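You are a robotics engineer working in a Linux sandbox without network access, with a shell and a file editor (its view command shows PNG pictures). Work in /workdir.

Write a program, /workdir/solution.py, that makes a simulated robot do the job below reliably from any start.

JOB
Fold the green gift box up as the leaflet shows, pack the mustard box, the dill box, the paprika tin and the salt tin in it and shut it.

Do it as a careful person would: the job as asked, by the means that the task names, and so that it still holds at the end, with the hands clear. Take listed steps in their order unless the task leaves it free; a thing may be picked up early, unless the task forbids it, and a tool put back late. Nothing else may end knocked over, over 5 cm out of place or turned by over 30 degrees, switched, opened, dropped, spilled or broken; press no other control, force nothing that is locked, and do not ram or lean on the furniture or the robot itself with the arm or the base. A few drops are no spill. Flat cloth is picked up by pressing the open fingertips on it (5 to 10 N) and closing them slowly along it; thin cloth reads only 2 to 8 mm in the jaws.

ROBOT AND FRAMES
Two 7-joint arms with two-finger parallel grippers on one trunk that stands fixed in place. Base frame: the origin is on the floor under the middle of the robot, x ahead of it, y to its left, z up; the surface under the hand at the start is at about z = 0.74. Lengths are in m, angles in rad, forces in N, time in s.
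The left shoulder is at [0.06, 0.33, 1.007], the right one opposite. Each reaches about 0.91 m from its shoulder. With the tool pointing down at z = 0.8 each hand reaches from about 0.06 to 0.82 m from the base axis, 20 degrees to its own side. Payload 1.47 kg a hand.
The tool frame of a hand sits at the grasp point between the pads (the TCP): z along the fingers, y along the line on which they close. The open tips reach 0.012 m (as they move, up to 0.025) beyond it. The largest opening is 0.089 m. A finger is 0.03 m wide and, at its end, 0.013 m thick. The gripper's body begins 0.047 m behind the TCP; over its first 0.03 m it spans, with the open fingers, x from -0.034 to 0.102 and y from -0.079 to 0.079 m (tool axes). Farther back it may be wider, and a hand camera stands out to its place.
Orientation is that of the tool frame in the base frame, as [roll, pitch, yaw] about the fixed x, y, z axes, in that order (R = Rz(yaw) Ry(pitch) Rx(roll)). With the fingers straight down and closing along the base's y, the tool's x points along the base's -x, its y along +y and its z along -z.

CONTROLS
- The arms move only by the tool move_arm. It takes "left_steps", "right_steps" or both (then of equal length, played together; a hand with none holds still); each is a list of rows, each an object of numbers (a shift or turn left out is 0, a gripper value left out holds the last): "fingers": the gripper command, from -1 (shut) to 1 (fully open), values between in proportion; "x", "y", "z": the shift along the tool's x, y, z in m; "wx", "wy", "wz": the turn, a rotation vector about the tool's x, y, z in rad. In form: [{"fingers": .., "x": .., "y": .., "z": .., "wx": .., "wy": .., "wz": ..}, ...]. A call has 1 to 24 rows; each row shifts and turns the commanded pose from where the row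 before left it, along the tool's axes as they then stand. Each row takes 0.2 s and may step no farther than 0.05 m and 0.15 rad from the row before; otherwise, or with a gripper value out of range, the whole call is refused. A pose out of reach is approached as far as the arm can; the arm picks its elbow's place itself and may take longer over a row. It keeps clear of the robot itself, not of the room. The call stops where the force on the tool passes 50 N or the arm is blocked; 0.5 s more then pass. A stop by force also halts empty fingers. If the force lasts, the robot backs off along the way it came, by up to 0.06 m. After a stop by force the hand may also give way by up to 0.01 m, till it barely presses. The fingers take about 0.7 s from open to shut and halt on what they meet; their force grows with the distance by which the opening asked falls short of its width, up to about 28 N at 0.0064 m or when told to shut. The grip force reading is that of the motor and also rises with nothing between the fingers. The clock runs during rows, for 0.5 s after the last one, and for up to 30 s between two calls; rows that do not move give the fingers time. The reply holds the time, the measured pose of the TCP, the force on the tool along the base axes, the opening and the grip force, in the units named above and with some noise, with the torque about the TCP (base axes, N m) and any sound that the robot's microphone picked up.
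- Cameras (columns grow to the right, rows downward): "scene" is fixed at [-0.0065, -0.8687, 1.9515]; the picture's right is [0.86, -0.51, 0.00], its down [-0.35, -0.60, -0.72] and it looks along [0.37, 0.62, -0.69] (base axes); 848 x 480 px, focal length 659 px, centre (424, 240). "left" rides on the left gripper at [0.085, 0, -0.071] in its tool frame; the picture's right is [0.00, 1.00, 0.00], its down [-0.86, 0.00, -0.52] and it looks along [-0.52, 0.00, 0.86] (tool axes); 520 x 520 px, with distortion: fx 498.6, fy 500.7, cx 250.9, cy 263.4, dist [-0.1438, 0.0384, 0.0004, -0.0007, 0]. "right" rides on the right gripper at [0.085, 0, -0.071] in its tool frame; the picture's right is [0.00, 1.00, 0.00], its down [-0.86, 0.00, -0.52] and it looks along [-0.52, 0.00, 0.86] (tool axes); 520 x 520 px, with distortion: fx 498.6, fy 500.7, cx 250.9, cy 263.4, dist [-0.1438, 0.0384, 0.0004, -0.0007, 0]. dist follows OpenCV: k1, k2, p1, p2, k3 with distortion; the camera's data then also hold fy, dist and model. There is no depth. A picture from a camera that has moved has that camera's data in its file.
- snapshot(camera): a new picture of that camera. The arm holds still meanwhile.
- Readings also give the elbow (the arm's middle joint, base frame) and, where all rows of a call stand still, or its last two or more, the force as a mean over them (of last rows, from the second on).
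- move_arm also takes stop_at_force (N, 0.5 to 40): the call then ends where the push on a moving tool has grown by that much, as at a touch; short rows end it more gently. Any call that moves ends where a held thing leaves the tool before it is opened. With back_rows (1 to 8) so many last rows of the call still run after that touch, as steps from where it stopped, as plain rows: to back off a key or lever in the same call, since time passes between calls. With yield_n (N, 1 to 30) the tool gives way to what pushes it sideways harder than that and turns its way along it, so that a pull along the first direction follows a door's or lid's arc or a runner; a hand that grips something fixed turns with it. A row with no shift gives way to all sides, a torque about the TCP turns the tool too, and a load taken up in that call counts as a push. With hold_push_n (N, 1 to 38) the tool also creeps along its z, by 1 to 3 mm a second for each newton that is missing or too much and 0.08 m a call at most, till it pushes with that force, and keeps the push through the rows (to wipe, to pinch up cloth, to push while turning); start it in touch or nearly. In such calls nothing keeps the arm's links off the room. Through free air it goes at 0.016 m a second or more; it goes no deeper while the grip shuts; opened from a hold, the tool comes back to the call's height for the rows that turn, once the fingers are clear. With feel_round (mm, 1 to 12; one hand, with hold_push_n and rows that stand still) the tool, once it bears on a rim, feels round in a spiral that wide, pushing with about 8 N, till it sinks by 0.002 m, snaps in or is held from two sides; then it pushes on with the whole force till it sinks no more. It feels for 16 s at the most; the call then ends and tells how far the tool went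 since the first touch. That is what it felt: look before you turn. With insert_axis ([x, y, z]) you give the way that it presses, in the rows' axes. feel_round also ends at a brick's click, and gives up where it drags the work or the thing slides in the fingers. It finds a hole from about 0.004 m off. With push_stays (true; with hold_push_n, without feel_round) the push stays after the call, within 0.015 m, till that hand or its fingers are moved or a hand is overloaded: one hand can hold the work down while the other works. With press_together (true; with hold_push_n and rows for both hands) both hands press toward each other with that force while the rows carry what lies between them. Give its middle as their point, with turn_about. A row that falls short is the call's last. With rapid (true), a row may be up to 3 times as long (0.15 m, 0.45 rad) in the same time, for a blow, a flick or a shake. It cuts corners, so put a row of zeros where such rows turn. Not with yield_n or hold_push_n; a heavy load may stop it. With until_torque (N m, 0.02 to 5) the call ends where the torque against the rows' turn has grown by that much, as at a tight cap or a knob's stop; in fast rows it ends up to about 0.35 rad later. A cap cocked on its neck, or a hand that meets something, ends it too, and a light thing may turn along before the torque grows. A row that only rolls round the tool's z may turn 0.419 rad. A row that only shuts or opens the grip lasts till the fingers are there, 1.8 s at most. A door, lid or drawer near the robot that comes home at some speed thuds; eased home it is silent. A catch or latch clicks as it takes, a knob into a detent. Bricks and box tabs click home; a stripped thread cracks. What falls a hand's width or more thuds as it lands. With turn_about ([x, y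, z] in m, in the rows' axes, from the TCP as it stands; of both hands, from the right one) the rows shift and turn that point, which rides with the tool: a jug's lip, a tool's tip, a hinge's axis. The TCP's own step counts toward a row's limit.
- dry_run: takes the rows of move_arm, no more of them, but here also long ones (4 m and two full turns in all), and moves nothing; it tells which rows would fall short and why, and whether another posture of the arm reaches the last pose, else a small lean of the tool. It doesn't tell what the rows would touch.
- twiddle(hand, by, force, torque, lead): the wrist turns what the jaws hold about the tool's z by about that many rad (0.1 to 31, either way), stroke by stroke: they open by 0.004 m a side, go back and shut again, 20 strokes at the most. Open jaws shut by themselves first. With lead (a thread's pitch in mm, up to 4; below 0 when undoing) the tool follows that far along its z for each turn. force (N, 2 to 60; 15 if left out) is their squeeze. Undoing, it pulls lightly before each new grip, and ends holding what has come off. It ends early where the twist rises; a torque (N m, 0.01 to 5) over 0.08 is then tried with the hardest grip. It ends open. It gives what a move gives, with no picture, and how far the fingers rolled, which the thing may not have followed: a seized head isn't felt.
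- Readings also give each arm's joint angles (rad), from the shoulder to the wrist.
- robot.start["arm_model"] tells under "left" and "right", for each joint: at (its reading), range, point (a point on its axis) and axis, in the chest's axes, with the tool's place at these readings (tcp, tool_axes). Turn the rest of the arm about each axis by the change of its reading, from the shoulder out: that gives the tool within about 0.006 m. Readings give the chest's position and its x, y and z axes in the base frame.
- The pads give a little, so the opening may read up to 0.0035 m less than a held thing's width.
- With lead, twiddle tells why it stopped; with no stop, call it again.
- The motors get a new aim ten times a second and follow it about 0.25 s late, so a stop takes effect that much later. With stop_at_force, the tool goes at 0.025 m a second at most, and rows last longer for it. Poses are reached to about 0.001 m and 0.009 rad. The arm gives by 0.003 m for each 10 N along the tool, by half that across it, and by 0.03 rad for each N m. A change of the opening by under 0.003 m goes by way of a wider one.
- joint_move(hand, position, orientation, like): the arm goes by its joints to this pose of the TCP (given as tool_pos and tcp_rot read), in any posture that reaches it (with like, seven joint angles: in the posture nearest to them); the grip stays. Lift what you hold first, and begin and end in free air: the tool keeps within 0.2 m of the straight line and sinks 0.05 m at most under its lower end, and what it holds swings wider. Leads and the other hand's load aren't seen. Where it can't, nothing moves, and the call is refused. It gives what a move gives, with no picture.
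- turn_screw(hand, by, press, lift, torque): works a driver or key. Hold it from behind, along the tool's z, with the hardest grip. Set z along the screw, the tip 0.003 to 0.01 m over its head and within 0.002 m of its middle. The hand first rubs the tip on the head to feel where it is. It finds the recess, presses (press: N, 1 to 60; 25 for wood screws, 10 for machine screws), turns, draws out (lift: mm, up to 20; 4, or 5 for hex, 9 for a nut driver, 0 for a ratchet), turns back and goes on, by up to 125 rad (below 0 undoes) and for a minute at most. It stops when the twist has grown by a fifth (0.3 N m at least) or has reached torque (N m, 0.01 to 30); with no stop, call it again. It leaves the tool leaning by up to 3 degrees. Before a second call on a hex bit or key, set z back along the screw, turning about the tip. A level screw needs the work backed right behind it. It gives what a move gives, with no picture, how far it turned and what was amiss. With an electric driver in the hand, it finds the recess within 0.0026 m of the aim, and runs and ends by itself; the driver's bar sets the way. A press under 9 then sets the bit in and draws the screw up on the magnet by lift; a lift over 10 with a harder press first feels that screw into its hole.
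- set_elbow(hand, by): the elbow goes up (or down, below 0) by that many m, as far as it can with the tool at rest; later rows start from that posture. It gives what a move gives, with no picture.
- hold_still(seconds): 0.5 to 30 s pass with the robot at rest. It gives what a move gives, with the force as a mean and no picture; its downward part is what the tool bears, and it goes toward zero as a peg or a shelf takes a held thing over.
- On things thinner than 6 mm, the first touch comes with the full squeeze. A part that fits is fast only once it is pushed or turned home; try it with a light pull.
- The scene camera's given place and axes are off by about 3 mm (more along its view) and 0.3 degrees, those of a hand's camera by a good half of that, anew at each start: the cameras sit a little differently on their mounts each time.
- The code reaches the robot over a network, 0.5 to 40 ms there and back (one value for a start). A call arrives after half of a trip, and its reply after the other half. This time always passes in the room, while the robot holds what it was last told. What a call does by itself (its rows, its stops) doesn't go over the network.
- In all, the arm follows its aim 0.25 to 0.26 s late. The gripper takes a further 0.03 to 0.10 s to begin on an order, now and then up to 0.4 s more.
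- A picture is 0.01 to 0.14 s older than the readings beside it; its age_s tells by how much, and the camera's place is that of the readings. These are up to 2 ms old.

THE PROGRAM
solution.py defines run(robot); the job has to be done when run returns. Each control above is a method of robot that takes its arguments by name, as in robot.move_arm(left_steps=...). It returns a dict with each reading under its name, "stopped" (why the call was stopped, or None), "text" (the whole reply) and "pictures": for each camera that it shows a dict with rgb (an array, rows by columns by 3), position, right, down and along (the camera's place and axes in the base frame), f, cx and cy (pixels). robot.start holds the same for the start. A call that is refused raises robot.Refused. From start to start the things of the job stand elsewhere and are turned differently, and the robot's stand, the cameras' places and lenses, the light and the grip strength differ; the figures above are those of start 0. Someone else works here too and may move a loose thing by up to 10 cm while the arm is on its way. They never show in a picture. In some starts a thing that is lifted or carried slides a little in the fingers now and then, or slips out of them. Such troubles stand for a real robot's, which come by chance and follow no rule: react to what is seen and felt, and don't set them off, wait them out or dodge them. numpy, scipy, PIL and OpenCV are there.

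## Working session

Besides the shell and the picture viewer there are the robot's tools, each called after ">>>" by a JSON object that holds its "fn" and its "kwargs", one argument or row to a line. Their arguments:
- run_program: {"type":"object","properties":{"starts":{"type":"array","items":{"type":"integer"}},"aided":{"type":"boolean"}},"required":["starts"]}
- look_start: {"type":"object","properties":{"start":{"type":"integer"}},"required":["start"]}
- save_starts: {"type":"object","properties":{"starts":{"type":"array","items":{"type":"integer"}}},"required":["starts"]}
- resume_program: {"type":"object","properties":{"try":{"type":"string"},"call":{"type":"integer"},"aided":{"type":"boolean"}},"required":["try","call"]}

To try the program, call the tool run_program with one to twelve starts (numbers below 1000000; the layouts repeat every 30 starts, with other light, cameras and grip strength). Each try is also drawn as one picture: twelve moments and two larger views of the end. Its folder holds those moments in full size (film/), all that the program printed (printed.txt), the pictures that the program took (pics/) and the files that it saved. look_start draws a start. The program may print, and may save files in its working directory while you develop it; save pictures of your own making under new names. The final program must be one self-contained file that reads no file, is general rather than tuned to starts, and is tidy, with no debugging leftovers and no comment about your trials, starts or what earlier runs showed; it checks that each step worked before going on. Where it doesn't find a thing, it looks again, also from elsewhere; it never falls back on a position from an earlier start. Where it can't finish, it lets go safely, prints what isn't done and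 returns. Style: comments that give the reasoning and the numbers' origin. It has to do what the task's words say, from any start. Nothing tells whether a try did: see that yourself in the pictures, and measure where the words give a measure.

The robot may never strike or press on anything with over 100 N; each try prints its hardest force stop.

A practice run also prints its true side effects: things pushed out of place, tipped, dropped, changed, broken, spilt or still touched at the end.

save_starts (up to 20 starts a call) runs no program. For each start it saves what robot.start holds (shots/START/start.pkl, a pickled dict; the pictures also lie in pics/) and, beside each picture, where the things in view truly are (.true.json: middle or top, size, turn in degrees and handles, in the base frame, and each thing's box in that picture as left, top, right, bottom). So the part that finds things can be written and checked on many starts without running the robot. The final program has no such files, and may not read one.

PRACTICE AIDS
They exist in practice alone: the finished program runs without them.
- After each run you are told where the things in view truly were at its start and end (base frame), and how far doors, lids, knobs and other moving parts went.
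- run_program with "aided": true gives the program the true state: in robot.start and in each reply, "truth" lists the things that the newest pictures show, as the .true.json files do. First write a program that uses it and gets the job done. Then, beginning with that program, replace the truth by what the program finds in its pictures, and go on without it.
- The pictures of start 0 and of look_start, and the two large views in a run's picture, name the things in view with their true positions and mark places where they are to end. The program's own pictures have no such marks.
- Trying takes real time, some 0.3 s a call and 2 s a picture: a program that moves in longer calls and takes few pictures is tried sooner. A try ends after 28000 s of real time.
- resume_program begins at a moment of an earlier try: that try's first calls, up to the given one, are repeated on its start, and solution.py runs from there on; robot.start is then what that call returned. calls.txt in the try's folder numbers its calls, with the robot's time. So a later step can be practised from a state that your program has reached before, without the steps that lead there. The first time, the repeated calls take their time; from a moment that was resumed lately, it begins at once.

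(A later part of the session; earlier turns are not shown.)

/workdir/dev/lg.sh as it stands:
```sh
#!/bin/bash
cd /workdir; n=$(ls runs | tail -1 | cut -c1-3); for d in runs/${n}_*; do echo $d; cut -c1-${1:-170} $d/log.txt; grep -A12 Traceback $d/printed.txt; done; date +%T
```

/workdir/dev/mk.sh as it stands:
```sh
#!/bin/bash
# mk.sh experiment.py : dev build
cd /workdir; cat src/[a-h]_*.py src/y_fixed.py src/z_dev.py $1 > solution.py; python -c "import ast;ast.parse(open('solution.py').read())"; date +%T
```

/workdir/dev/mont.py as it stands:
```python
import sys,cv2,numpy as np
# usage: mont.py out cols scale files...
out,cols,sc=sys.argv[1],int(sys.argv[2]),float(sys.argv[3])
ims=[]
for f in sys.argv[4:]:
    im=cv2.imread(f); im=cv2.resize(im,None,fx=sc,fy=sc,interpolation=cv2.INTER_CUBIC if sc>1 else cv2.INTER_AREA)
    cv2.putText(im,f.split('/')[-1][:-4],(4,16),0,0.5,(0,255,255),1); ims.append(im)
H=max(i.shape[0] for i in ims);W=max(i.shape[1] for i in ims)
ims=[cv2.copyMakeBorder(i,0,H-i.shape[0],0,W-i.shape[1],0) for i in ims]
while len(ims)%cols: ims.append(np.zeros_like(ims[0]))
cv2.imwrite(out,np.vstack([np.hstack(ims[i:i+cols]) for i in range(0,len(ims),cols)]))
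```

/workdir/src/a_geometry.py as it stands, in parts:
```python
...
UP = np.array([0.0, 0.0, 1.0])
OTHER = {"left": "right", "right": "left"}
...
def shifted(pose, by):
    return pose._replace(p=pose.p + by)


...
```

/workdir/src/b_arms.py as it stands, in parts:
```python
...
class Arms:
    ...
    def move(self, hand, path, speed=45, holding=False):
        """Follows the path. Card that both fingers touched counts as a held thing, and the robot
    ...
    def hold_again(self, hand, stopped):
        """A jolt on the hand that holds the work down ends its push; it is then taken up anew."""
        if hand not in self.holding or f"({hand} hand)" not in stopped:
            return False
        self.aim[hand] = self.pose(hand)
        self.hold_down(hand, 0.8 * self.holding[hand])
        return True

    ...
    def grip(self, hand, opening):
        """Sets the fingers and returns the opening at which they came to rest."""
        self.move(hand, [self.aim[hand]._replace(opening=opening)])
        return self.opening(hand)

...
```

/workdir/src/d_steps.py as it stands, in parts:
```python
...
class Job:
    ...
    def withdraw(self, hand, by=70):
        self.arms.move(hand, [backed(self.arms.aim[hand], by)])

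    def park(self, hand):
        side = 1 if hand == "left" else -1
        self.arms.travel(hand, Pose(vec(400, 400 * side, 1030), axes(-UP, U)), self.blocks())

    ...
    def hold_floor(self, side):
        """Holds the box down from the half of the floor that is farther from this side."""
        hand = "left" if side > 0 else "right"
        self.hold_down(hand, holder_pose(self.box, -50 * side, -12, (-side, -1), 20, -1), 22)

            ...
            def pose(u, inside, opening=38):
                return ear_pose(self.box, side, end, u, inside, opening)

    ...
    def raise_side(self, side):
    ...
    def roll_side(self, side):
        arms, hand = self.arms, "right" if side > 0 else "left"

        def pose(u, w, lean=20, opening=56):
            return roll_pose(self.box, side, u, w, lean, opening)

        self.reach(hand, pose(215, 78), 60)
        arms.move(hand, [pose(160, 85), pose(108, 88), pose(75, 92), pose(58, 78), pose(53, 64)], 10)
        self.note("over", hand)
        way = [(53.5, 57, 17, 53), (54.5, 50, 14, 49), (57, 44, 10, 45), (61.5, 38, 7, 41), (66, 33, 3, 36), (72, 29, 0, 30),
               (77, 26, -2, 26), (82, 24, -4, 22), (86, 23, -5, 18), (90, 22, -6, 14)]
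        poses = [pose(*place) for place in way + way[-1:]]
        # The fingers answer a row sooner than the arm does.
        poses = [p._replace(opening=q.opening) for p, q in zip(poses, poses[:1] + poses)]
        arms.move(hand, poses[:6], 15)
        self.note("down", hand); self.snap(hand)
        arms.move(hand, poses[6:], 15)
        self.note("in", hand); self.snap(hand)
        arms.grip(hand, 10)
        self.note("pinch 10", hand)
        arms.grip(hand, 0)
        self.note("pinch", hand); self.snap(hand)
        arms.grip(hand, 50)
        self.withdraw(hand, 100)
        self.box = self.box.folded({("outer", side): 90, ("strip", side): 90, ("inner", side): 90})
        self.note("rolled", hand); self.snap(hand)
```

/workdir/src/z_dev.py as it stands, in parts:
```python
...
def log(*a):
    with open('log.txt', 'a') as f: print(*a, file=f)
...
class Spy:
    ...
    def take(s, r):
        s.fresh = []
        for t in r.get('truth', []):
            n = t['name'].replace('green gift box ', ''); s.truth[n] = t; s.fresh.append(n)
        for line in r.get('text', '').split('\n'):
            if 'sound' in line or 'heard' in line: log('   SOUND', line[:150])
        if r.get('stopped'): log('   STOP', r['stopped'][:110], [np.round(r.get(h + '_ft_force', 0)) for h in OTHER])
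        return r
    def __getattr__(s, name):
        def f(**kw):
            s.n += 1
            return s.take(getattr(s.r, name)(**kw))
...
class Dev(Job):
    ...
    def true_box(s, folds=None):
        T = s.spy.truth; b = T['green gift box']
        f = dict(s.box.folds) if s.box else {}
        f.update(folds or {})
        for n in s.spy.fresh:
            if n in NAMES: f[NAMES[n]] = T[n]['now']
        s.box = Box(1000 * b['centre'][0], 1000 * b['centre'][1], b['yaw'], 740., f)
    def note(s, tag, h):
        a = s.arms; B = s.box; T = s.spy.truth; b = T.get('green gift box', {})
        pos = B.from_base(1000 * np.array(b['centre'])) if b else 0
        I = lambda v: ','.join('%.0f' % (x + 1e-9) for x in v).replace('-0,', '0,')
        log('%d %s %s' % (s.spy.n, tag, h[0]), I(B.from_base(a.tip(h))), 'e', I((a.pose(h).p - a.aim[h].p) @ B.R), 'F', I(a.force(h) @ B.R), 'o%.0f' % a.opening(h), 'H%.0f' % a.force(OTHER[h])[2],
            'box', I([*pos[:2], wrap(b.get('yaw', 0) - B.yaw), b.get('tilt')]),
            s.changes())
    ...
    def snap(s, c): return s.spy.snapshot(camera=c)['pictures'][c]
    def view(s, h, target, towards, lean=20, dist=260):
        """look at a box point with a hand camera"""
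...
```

View /workdir/dev/m.png

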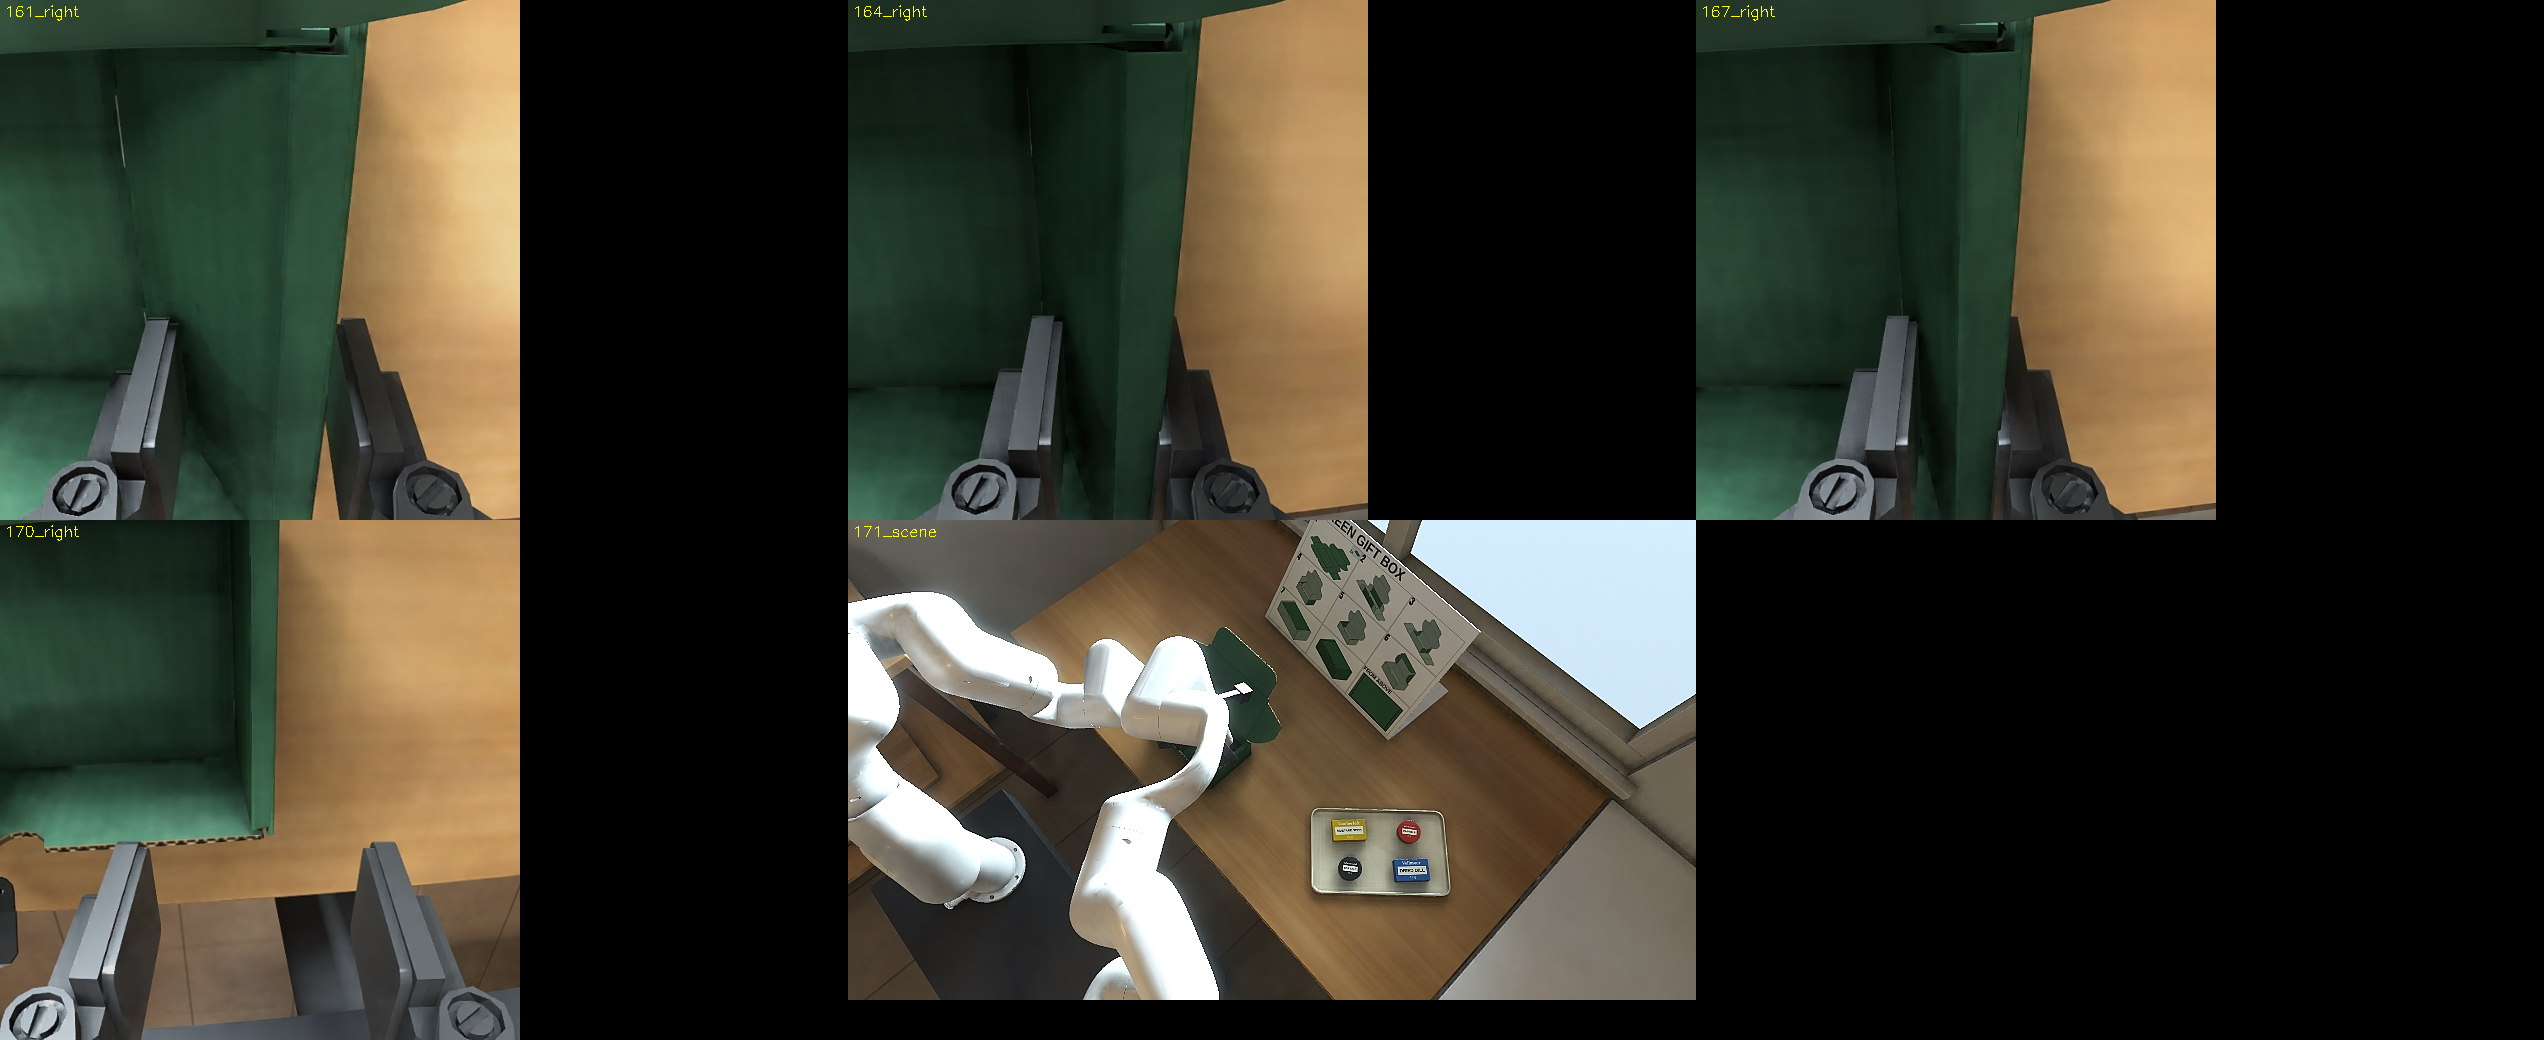

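```bash
cd /workdir; cat dev/hand.py; python - <<'E'
import pickle
s=pickle.load(open('/workdir/shots/16/start.pkl','rb')); print(s.keys()); print(s['text'][:1500])
E
```

```text
import numpy as np, cv2, sys, json, pickle
from scipy.spatial.transform import Rotation as Rot
def tipz(o): return 25-13*(o/89)**2
def hexa(x0,x1,y0,y1,z0,z1,x0b=None,x1b=None,y0b=None,y1b=None):
    # z0 = front face, z1 = back face
    x0b=x0 if x0b is None else x0b; x1b=x1 if x1b is None else x1b; y0b=y0 if y0b is None else y0b; y1b=y1 if y1b is None else y1b
    return np.array([[x0,y0,z0],[x1,y0,z0],[x1,y1,z0],[x0,y1,z0],[x0b,y0b,z1],[x1b,y0b,z1],[x1b,y1b,z1],[x0b,y1b,z1]],float)
def parts(o):
    t=tipz(o); h=o/2; P={}
    for s,n in ((1,'+'),(-1,'-')):
        m=np.array([1,s,1])
        P['pad'+n]=hexa(-15,15,h,h+7.5,t,t-39)*m
        P['rib'+n]=hexa(-8,8,h+7,h+13,t-6,t-42)*m
        P['fing'+n]=hexa(-13,13,h+3,h+17,t-39,t-60,y1b=h+33)*m
        P['link'+n]=hexa(-14,14,h+3,h+17,t-42,-48,y0b=10,y1b=30)*m
        P['knuck'+n]=hexa(-7,7,62,79,-42,-68,y0b=66,y1b=82)*m
        P['knuck2'+n]=hexa(-7,7,66,82,-68,-92,y0b=40,y1b=52)*m
    P['body']=hexa(-21,21,-48,48,-47,-150,-37,37,-48,48)
    P['box']=hexa(-57,-33,-19,19,-78,-118)
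    c=hexa(-14,14,-14,14,0,-28)@Rot.from_rotvec([0,-0.544,0]).as_matrix().T+[85,0,-71]
    P['cam']=c
    P['stalk']=hexa(80,92,-6,6,-86,-120,30,42)
    P['flange']=hexa(-40,40,-40,40,-150,-250)
    return P
EDGES=[(0,1),(1,2),(2,3),(3,0),(4,5),(5,6),(6,7),(7,4),(0,4),(1,5),(2,6),(3,7)]
if __name__=='__main__':
    from ortho import proj
    ims=[]
    for k,n in ((0,3),(1,7),(2,9),(3,12),(4,14)):
        l=pickle.load(open(f'runs/006_start18/st{k}.pkl','rb')); f=f'runs/006_start18/pics/{n:03d}_right'
        c=json.load(open(f+'.json')); im=cv2.resize(cv2.imread(f+'.png'),None,fx=2,fy=2,interpolation=cv2.INTER_CUBIC)
        im=(255*(im/255.)**0.6).astype(np.uint8)
        R=Rot.from_euler('xyz',l['left_tcp_rot']).as_matrix(); p=np.array(l['left_tool_pos'])
        for nme,V in parts(l['left_opening']*1000).items():
            px=(proj(c,V/1000@R.T+p)*2+0.5)
            for a,b in EDGES: cv2.line(im,tuple(px[a].round().astype(int)),tuple(px[b].round().astype(int)),(0,255,0),1)
        ims.append(im[240:960,200:900])
    cv2.imwrite('dev/m.png',np.vstack([np.hstack(ims[1:3]),np.hstack(ims[3:5])]))
dict_keys(['stopped', 'text', 't', 'left_tool_pos', 'left_tcp_rot', 'left_ft_force', 'left_wrist_torque', 'left_opening', 'left_gripper_force', 'left_joint angles', 'left_elbow', 'right_tool_pos', 'right_tcp_rot', 'right_ft_force', 'right_wrist_torque', 'right_opening', 'right_gripper_force', 'right_joint angles', 'right_elbow', 'chest position', 'chest axes', 'pictures', 'arm_model'])
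t: 0.0
left_tool_pos: [0.4332, 0.1627, 1.0413]
left_tcp_rot: [-3.141, 0.0, 3.142]
left_ft_force: [0.4, -0.4, -0.6]
left_wrist_torque: [0.02, 0.0, 0.01]
left_opening: 0.0893
left_gripper_force: 0.1
left_joint angles: [0.695, -0.244, -0.243, 2.075, -0.061, 1.304, -2.667]
left_elbow: [0.05, 0.3519, 1.3021]
right_tool_pos: [0.4091, -0.2159, 1.0833]
right_tcp_rot: [3.142, 0.0, 3.141]
right_ft_force: [0.3, 0.6, 0.4]
right_wrist_torque: [0.02, 0.0, 0.04]
right_opening: 0.0887
right_gripper_force: 0.1
right_joint angles: [1.396, -0.606, -0.784, 2.058, -0.414, 1.543, -2.421]
right_elbow: [0.0741, -0.4728, 1.2693]
chest position: [-0.0, -0.0, 1.0071]
chest axes: [[1.0, 0.0004, 0.0], [-0.0004, 1.0, 0.0], [0.0, 0.0, 1.0]]
```

```bash
cd /workdir; python - <<'E'
s=open('src/d_steps.py').read()
old=s[s.index('        arms.move(hand, [pose(160, 85), pose(108, 88)'):s.index("        poses = [pose(*place) for place in way")]
new='''        arms.move(hand, [pose(160, 85), pose(108, 88), pose(72, 92), pose(54, 80), pose(48, 65, 20, 62)], 10)
        self.note("over", hand)
        way = [(48, 58, 17, 59), (49, 51, 14, 55), (52, 43, 10, 51), (57, 35, 7, 46), (63, 29, 3, 40), (70, 24, 0, 33),
               (76, 22, -1, 27), (82, 23, -2, 21), (86, 25, -2, 16), (90, 27, -2, 11)]
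'''
s=s.replace(old,new)
s=s.replace('''        self.note("in", hand); self.snap(hand)
        arms.grip(hand, 10)
        self.note("pinch 10", hand)
        arms.grip(hand, 0)
        self.note("pinch", hand); self.snap(hand)
        arms.grip(hand, 50)
        self.withdraw(hand, 100)
''','''        self.note("in", hand); self.snap(hand)
        arms.grip(hand, 0)
        self.note("pinch", hand)
        arms.move(hand, [shifted(arms.aim[hand], -8 * UP)], 3)
        self.note("seat", hand); self.snap(hand)
        arms.grip(hand, 50)
        self.note("open", hand)
        self.withdraw(hand, 100)
''')
open('src/d_steps.py','w').write(s)
s=open('src/z_dev.py').read()
s=s.replace('''        for line in r.get('text', '').split('\\n'):
            if 'sound' in line or 'heard' in line: log('   SOUND', line[:150])
''','''        for line in r.get('text', '').split('\\n'):
            if not re.match(r'(t|chest \\w+|(left|right)_(tool_pos|tcp_rot|ft_force|wrist_torque|opening|gripper_force|joint angles|elbow|mean force)):', line) and line.strip():
                key = re.sub(r'[-\\d.]+', '', line)
                if key not in s.__dict__.setdefault('lines', set()) or 'click' in line:
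                    s.lines.add(key); log('   TEXT', line[:200], [k for k in r if not k.startswith(('left_', 'right_', 'chest'))] if 'click' in line else '')
''')
s=s.replace("        if r.get('stopped'): log('   STOP', r['stopped'][:110], [np.round(r.get(h + '_ft_force', 0)) for h in OTHER])\n","        if r.get('stopped') and 'as was asked' not in r['stopped']: log('   STOP', r['stopped'][:80])\n")
open('src/z_dev.py','w').write(s)
E
cat > dev/x4.py <<'E'
def experiment(j):
    j.true_box({'front':87,'back':91,'lid':-37,('outer',1):50,**{(w+' ear',s):87 for w in('front','back') for s in(-1,1)}}); j.arms.unsure.add('left'); j.arms.holding['left']=22
    j.roll_side(1); j.withdraw('left', 100); j.park('left'); j.true_box()
    j.hold_floor(-1); j.true_box(); j.raise_side(-1); j.true_box(); j.roll_side(-1); j.withdraw('right', 100); j.park('right')
    j.view('left', (0,0,30), (0,-1), 10, 300)
E
dev/mk.sh dev/x4.py; sed -n 118,126p runs/023_start16/calls.txt
```

```text
12:47:44
118 282.6 s move_arm
119 284.4 s move_arm
120 285.8 s move_arm
121 289.8 s move_arm
122 292.2 s move_arm
123 296.6 s move_arm
124 297.9 s move_arm
125 302.6 s move_arm
126 304.8 s move_arm
```

>>> {"fn": "resume_program", "kwargs": {
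  "try": "023_start16",
  "call": 122,
  "aided": true
}}

```text
start 16: the program ran to its end; ended at 375 s after 49 calls; force stops 0; side effects: none; picture: runs/024_start16/film.png
truly, at the start (base frame, m): green gift box middle [0.526, 0.138, 0.741], turned 35.0 degrees; mustard box middle [0.627, -0.094, 0.753], turned -41.0 degrees; green gift box inside top [0.524, 0.141, 0.743], turned 35.0 degrees; dill box middle [0.66, -0.232, 0.753], turned -41.0 degrees; paprika tin middle [0.713, -0.178, 0.753], turned -50.0 degrees; salt tin middle [0.574, -0.148, 0.753], turned -50.0 degrees; green gift box left back ear middle [0.379, 0.138, 0.741], turned to 0.0 degrees (shut 90.0, open 0.0); green gift box back wall middle [0.476, 0.209, 0.741], turned to -0.0 degrees (shut 90.0, open 0.0); green gift box left outer wall middle [0.421, 0.063, 0.741], turned to -0.0 degrees (shut 90.0, open 0.0); green gift box left lid wing middle [0.337, 0.216, 0.741], turned to -0.0 degrees (shut 90.0, open 0.0); green gift box lid middle [0.426, 0.279, 0.741], turned to -0.0 degrees (shut 90.0, open 0.0); green gift box left wall top middle [0.393, 0.044, 0.741], turned to -0.0 degrees (shut 90.0, open 0.0); green gift box left inner wall middle [0.366, 0.024, 0.741], turned to -0.0 degrees (shut 90.0, open 0.0); green gift box left front ear middle [0.478, -0.001, 0.741], turned to -0.0 degrees (shut 90.0, open 0.0); green gift box front wall middle [0.576, 0.067, 0.741], turned to 0.0 degrees (shut 90.0, open 0.0); green gift box right back ear middle [0.574, 0.277, 0.741], turned to 0.0 degrees (shut 90.0, open 0.0)
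truly, at the end (base frame, m): green gift box middle [0.542, 0.264, 0.741], turned -90.0 degrees; mustard box middle [0.627, -0.094, 0.753], turned -41.0 degrees; green gift box inside top [0.546, 0.264, 0.743], turned -90.0 degrees; dill box middle [0.66, -0.232, 0.753], turned -41.0 degrees; paprika tin middle [0.713, -0.178, 0.753], turned -50.0 degrees; salt tin middle [0.574, -0.148, 0.753], turned -50.0 degrees; green gift box front wall middle [0.484, 0.264, 0.772], turned to 86.9 degrees (shut 90.0, open 0.0); green gift box lid middle [0.63, 0.263, 0.847], turned to -37.3 degrees (shut 90.0, open 0.0); green gift box left wall top middle [0.542, 0.359, 0.803], turned to 78.8 degrees (shut 90.0, open 0.0); green gift box right wall top middle [0.541, 0.169, 0.803], turned to 80.3 degrees (shut 90.0, open 0.0); green gift box left front ear middle [0.509, 0.359, 0.772], turned to 89.5 degrees (shut 90.0, open 0.0); green gift box right front ear middle [0.508, 0.169, 0.772], turned to 89.5 degrees (shut 90.0, open 0.0); green gift box tuck flap middle [0.679, 0.263, 0.912], turned to 0.0 degrees (shut 90.0, open 0.0); green gift box left inner wall middle [0.542, 0.355, 0.774], turned to 100.4 degrees (shut 90.0, open 0.0); green gift box right inner wall middle [0.541, 0.172, 0.774], turned to 98.9 degrees (shut 90.0, open 0.0); green gift box left outer wall middle [0.542, 0.362, 0.772], turned to 89.6 degrees (shut 90.0, open 0.0)
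truly, parts that move: green gift box left back ear turns from 90 (shut) to 0 (open) degrees: 0 at the start, 0 to 90 on the way, 89.5 at the end; green gift box back wall turns from 90 (shut) to 0 (open) degrees: -0 at the start, -0 to 92.4 on the way, 90.7 at the end; green gift box left outer wall turns from 90 (shut) to 0 (open) degrees: -0 at the start, -0 to 90.4 on the way, 89.6 at the end; green gift box left lid wing turns from 90 (shut) to 0 (open) degrees: -0 at the start, -0 to -0 on the way, 0 at the end; green gift box lid turns from 90 (shut) to 0 (open) degrees: -0 at the start, -37.3 to -0 on the way, -37.3 at the end; green gift box left wall top turns from 90 (shut) to 0 (open) degrees: -0 at the start, -0 to 99 on the way, 78.8 at the end; green gift box left inner wall turns from 90 (shut) to 0 (open) degrees: -0 at the start, -0 to 101.7 on the way, 100.4 at the end; green gift box left front ear turns from 90 (shut) to 0 (open) degrees: -0 at the start, -15.4 to 154.9 on the way, 89.5 at the end
```

```bash
cd /workdir; dev/lg.sh 260
```

```text
runs/024_start16
   TEXT left_still pressing with: 22 
   TEXT right joints allow a turn about the tool's z of: [5.236, -0.698] 
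3 over r 77,-23,56 e 0,-1,1 F 1,1,2 o63 H22 box -1,1,0,0 lfe=88 fw=88 bw=91 riw=11 rwt=75 l=-37 rbe=90 row=90
4 down r 86,-23,26 e -1,-1,1 F -1,2,3 o40 H21 box -1,1,0,0 riw=45 rwt=99
   TEXT taken 
   TEXT stopped in row 5 (right hand): the held thing left the tool; the commanded pose is now the measured one 
   STOP stopped in row 5 (right hand): the held thing left the tool; the commanded pose 
7 in r 95,-22,27 e 0,0,0 F 0,-1,1 o11 H22 box 0,1,0,0 riw=100 rwt=80
   TEXT heard: click, click ['stopped', 'text', 't', "right joints allow a turn about the tool's z of", 'heard', 'truth', 'pictures']
9 pinch r 95,-22,27 e 0,0,-0 F -2,-1,0 o10 H22 box 0,1,0,0 
10 seat r 95,-21,27 e 0,1,8 F 1,-6,12 o10 H21 box 0,1,0,0 
12 open r 95,-21,30 e 0,0,5 F 0,0,0 o50 H22 box 0,1,0,0 
13 rolled r 93,-21,122 e 1,1,-2 F 0,0,-0 o50 H21 box 0,1,0,0 
   TEXT left joints allow a turn about the tool's z of: [1.745, -4.363] 
   TEXT right_still pressing with: 22 
19 held r 37,0,7 e 0,0,19 F 4,-5,19 o0 H0 box -1,2,0,0 
   TEXT stopped in row 3 (left hand): the force on the tool changed by as much as was asked; the commanded pose now lies on the row's line, as far along as the tool got 
23 table l -251,-1,0 e 0,0,0 F 0,-1,-0 o45 H21 box 0,0,0,0 
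24 edge l -246,-1,0 e -3,0,0 F -3,-1,1 o45 H21 box 0,0,0,0 
25 tilt l -244,-1,10 e -4,0,0 F -4,-1,-0 o45 H22 box 0,0,0,0 low=3 lwt=4 liw=3
26 over l -245,4,4 e -4,0,0 F -4,1,-0 o45 H21 box 0,0,0,0 
27 lean l -224,2,16 e 0,0,0 F 0,0,-0 o45 H20 box 0,0,0,0 low=10 lwt=7 liw=7
28 under l -209,1,19 e 0,0,0 F -1,0,-0 o45 H21 box 0,0,0,0 low=13
29 top l -100,1,89 e 1,1,-0 F -2,-1,0 o45 H20 box 0,1,0,0 lfe=90 low=90 liw=5
30 rest l -234,0,87 e 0,0,0 F 0,-1,0 o46 H21 box 0,1,0,0 lwt=1 liw=1
33 over l -76,-22,56 e 1,0,1 F -1,-1,2 o63 H22 box 0,0,0,0 lwt=75 liw=10
34 down l -85,-23,26 e 1,-1,1 F 1,1,3 o40 H22 box 0,0,0,0 lwt=99 liw=44
   TEXT stopped in row 5 (left hand): the held thing left the tool; the commanded pose is now the measured one 
   STOP stopped in row 5 (left hand): the held thing left the tool; the commanded pose i
37 in l -96,-23,28 e 0,-1,0 F -2,-1,1 o11 H20 box -1,0,0,0 lwt=79 liw=100 lbe=90
39 pinch l -96,-22,28 e -1,0,0 F -3,-1,2 o9 H21 box -1,0,0,0 liw=102
40 seat l -96,-22,27 e -1,0,8 F -4,-12,21 o9 H21 box -1,1,0,0 
42 open l -96,-22,30 e -1,0,5 F 0,0,-0 o50 H22 box -1,1,0,0 liw=100
43 rolled l -91,-23,123 e 1,0,-1 F 0,0,-0 o50 H22 box -1,1,0,0 
48 view l 0,-61,206 e 0,0,-0 F 0,1,-0 o89 H0 box 1,0,0,0 rfe=90
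12:56:07
```

```bash
cd /workdir
python - <<'E'
import json,glob,numpy as np
for s in range(30):
    T={}
    for f in glob.glob(f'shots/{s}/pics/*.true.json'):
        d=json.load(open(f)); d=d if isinstance(d,list) else d.get('things',d)
        for t in d: T[t['name']]=t
    b=T.get('green gift box')
    out='%2d box %4.0f %4.0f %4.0f |'%(s,*(1000*np.array(b['centre'][:2])),b['yaw']) if b else '%2d no box'%s
    for n in('mustard box','dill box','paprika tin','salt tin'):
        t=T.get(n)
        out+=' %s %4.0f %4.0f %4.0f r%3.0f'%(n[0],*(1000*np.array(t['centre'][:2])),t['yaw'],np.hypot(1000*t['centre'][0]-60,1000*t['centre'][1]+330)) if t else ' -'
    print(out)
print(T['mustard box'],[k for k in T if 'gift' not in k])
E
```

```text
 0 box  528  245  -97 | m  737 -185 -148 r692 d  595 -175 -148 r557 p  631 -242 -157 r578 s  700 -118 -157 r674
 1 box  494  258  -70 | m  482 -303   72 r423 d  596 -218   72 r548 p  525 -191   63 r485 s  553 -330   63 r493
 2 box  598  139 -125 | m  549 -161    5 r517 d  672 -232    5 r620 p  669 -156   -4 r633 s  552 -237   -4 r501
 3 box  586  224 -137 | m  718 -321 -140 r658 d  577 -332 -140 r517 p  622 -393 -149 r566 s  673 -260 -149 r617
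 4 box  563  -50   47 | m  688 -418 -125 r634 d  554 -465 -125 r512 p  613 -512 -134 r582 s  628 -371 -134 r569
 5 box  560   92  -77 | m  640 -435  131 r589 d  626 -294  131 r567 p  566 -341  122 r506 s  700 -389  122 r643
 6 box  594  296  -31 | m  689 -214  -64 r640 d  665 -354  -64 r605 p  735 -325  -73 r675 s  619 -243  -73 r566
 7 box  575  325  -86 | m  738 -123  160 r709 d  656   -6  160 r678 p  627  -77  151 r621 s  767  -53  151 r759
 8 box  590  110 -118 | m  661 -234  -90 r609 d  579 -350  -90 r519 p  655 -354  -99 r595 s  585 -230  -99 r534
 9 box  558  167  -75 | m  634 -146   25 r603 d  774 -172   25 r731 p  746 -102   16 r723 s  663 -217   16 r613
10 box  600  210  -94 | m  617 -122   25 r595 d  757 -146   25 r721 p  728  -76   16 r715 s  646 -192   16 r602
11 box  504  209 -135 | m  683 -314 -172 r623 d  556 -250 -172 r502 p  563 -326  179 r503 s  676 -239  179 r623
12 box  547  198  -80 | m  753 -125 -125 r723 d  620 -174 -125 r581 p  680 -220 -134 r630 s  693  -79 -134 r681
13 box  576  347 -111 | m  523 -257   98 r469 d  590 -132   98 r566 p  514 -138   89 r493 s  599 -251   89 r545
14 box  569  252  -98 | m  683 -102  -46 r663 d  703 -242  -46 r649 p  761 -193  -55 r714 s  625 -152  -55 r592
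15 box  548  232 -103 | m  609 -131   27 r584 d  750 -152   27 r713 p  719  -82   18 r704 s  640 -201   18 r594
16 box  526  138   35 | m  627  -94  -41 r614 d  660 -232  -41 r608 p  713 -178  -50 r670 s  574 -148  -50 r545
17 box  551  143 -107 | m  567 -270  -16 r511 d  657 -380  -16 r599 p  681 -308  -25 r621 s  543 -342  -25 r483
18 box  587   82  -92 | m  620 -382   16 r562 d  754 -429   16 r701 p  737 -355    7 r677 s  637 -456    7 r591
19 box  498  256 -104 | m  616 -198  -45 r571 d  639 -338  -45 r579 p  696 -288  -54 r637 s  559 -249  -54 r506
20 box  603  130  -89 | m  643 -224  -13 r593 d  738 -329  -13 r678 p  759 -256  -22 r703 s  623 -297  -22 r564
21 box  582  114  -74 | m  679 -301  -16 r620 d  768 -412  -16 r713 p  792 -340  -25 r732 s  654 -373  -25 r596
22 box  540  170  -72 | m  541 -169   20 r507 d  677 -208   20 r629 p  656 -135   11 r627 s  562 -242   11 r510
23 box  554  260  -87 | m  660 -277   76 r602 d  768 -184   76 r723 p  695 -162   67 r657 s  733 -299   67 r674
24 box  534  258  -84 | m  620 -336  115 r560 d  646 -196  115 r601 p  575 -224  106 r526 s  690 -308  106 r630
25 box  598  339  -68 | m  612  -32   -9 r627 d  713 -132   -9 r682 p  729  -57  -18 r723 s  596 -107  -18 r581
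26 box  538  115   46 | m  574 -329  144 r514 d  529 -194  144 r488 p  481 -253  135 r428 s  622 -270  135 r565
27 box  559  319  -82 | m  583 -121   50 r563 d  721  -86   50 r705 p  665  -34   41 r674 s  638 -173   41 r599
28 box  493  157 -104 | m  676 -317 -136 r616 d  535 -338 -136 r475 p  585 -396 -145 r529 s  626 -259 -145 r570
29 box  598  102  -66 | m  767 -253 -123 r711 d  635 -306 -123 r576 p  697 -350 -132 r637 s  706 -209 -132 r657
{'name': 'mustard box', 'centre': [0.767, -0.253, 0.753], 'size': [0.066, 0.042, 0.018], 'yaw': -123.0, 'tilt': 0, 'foot_top_z': [0.744, 0.762]} ['mustard box', 'dill box', 'paprika tin', 'salt tin']
```

```bash
cd /workdir; python dev/mont.py dev/m.png 4 0.9 runs/024_start16/pics/*left.png shots/{3,9,12,20}/pics/*right.png; ls runs/024_start16/pics/*left.png
```

```text
runs/024_start16/pics/195_left.png
runs/024_start16/pics/198_left.png
runs/024_start16/pics/202_left.png
runs/024_start16/pics/205_left.png
runs/024_start16/pics/209_left.png
```

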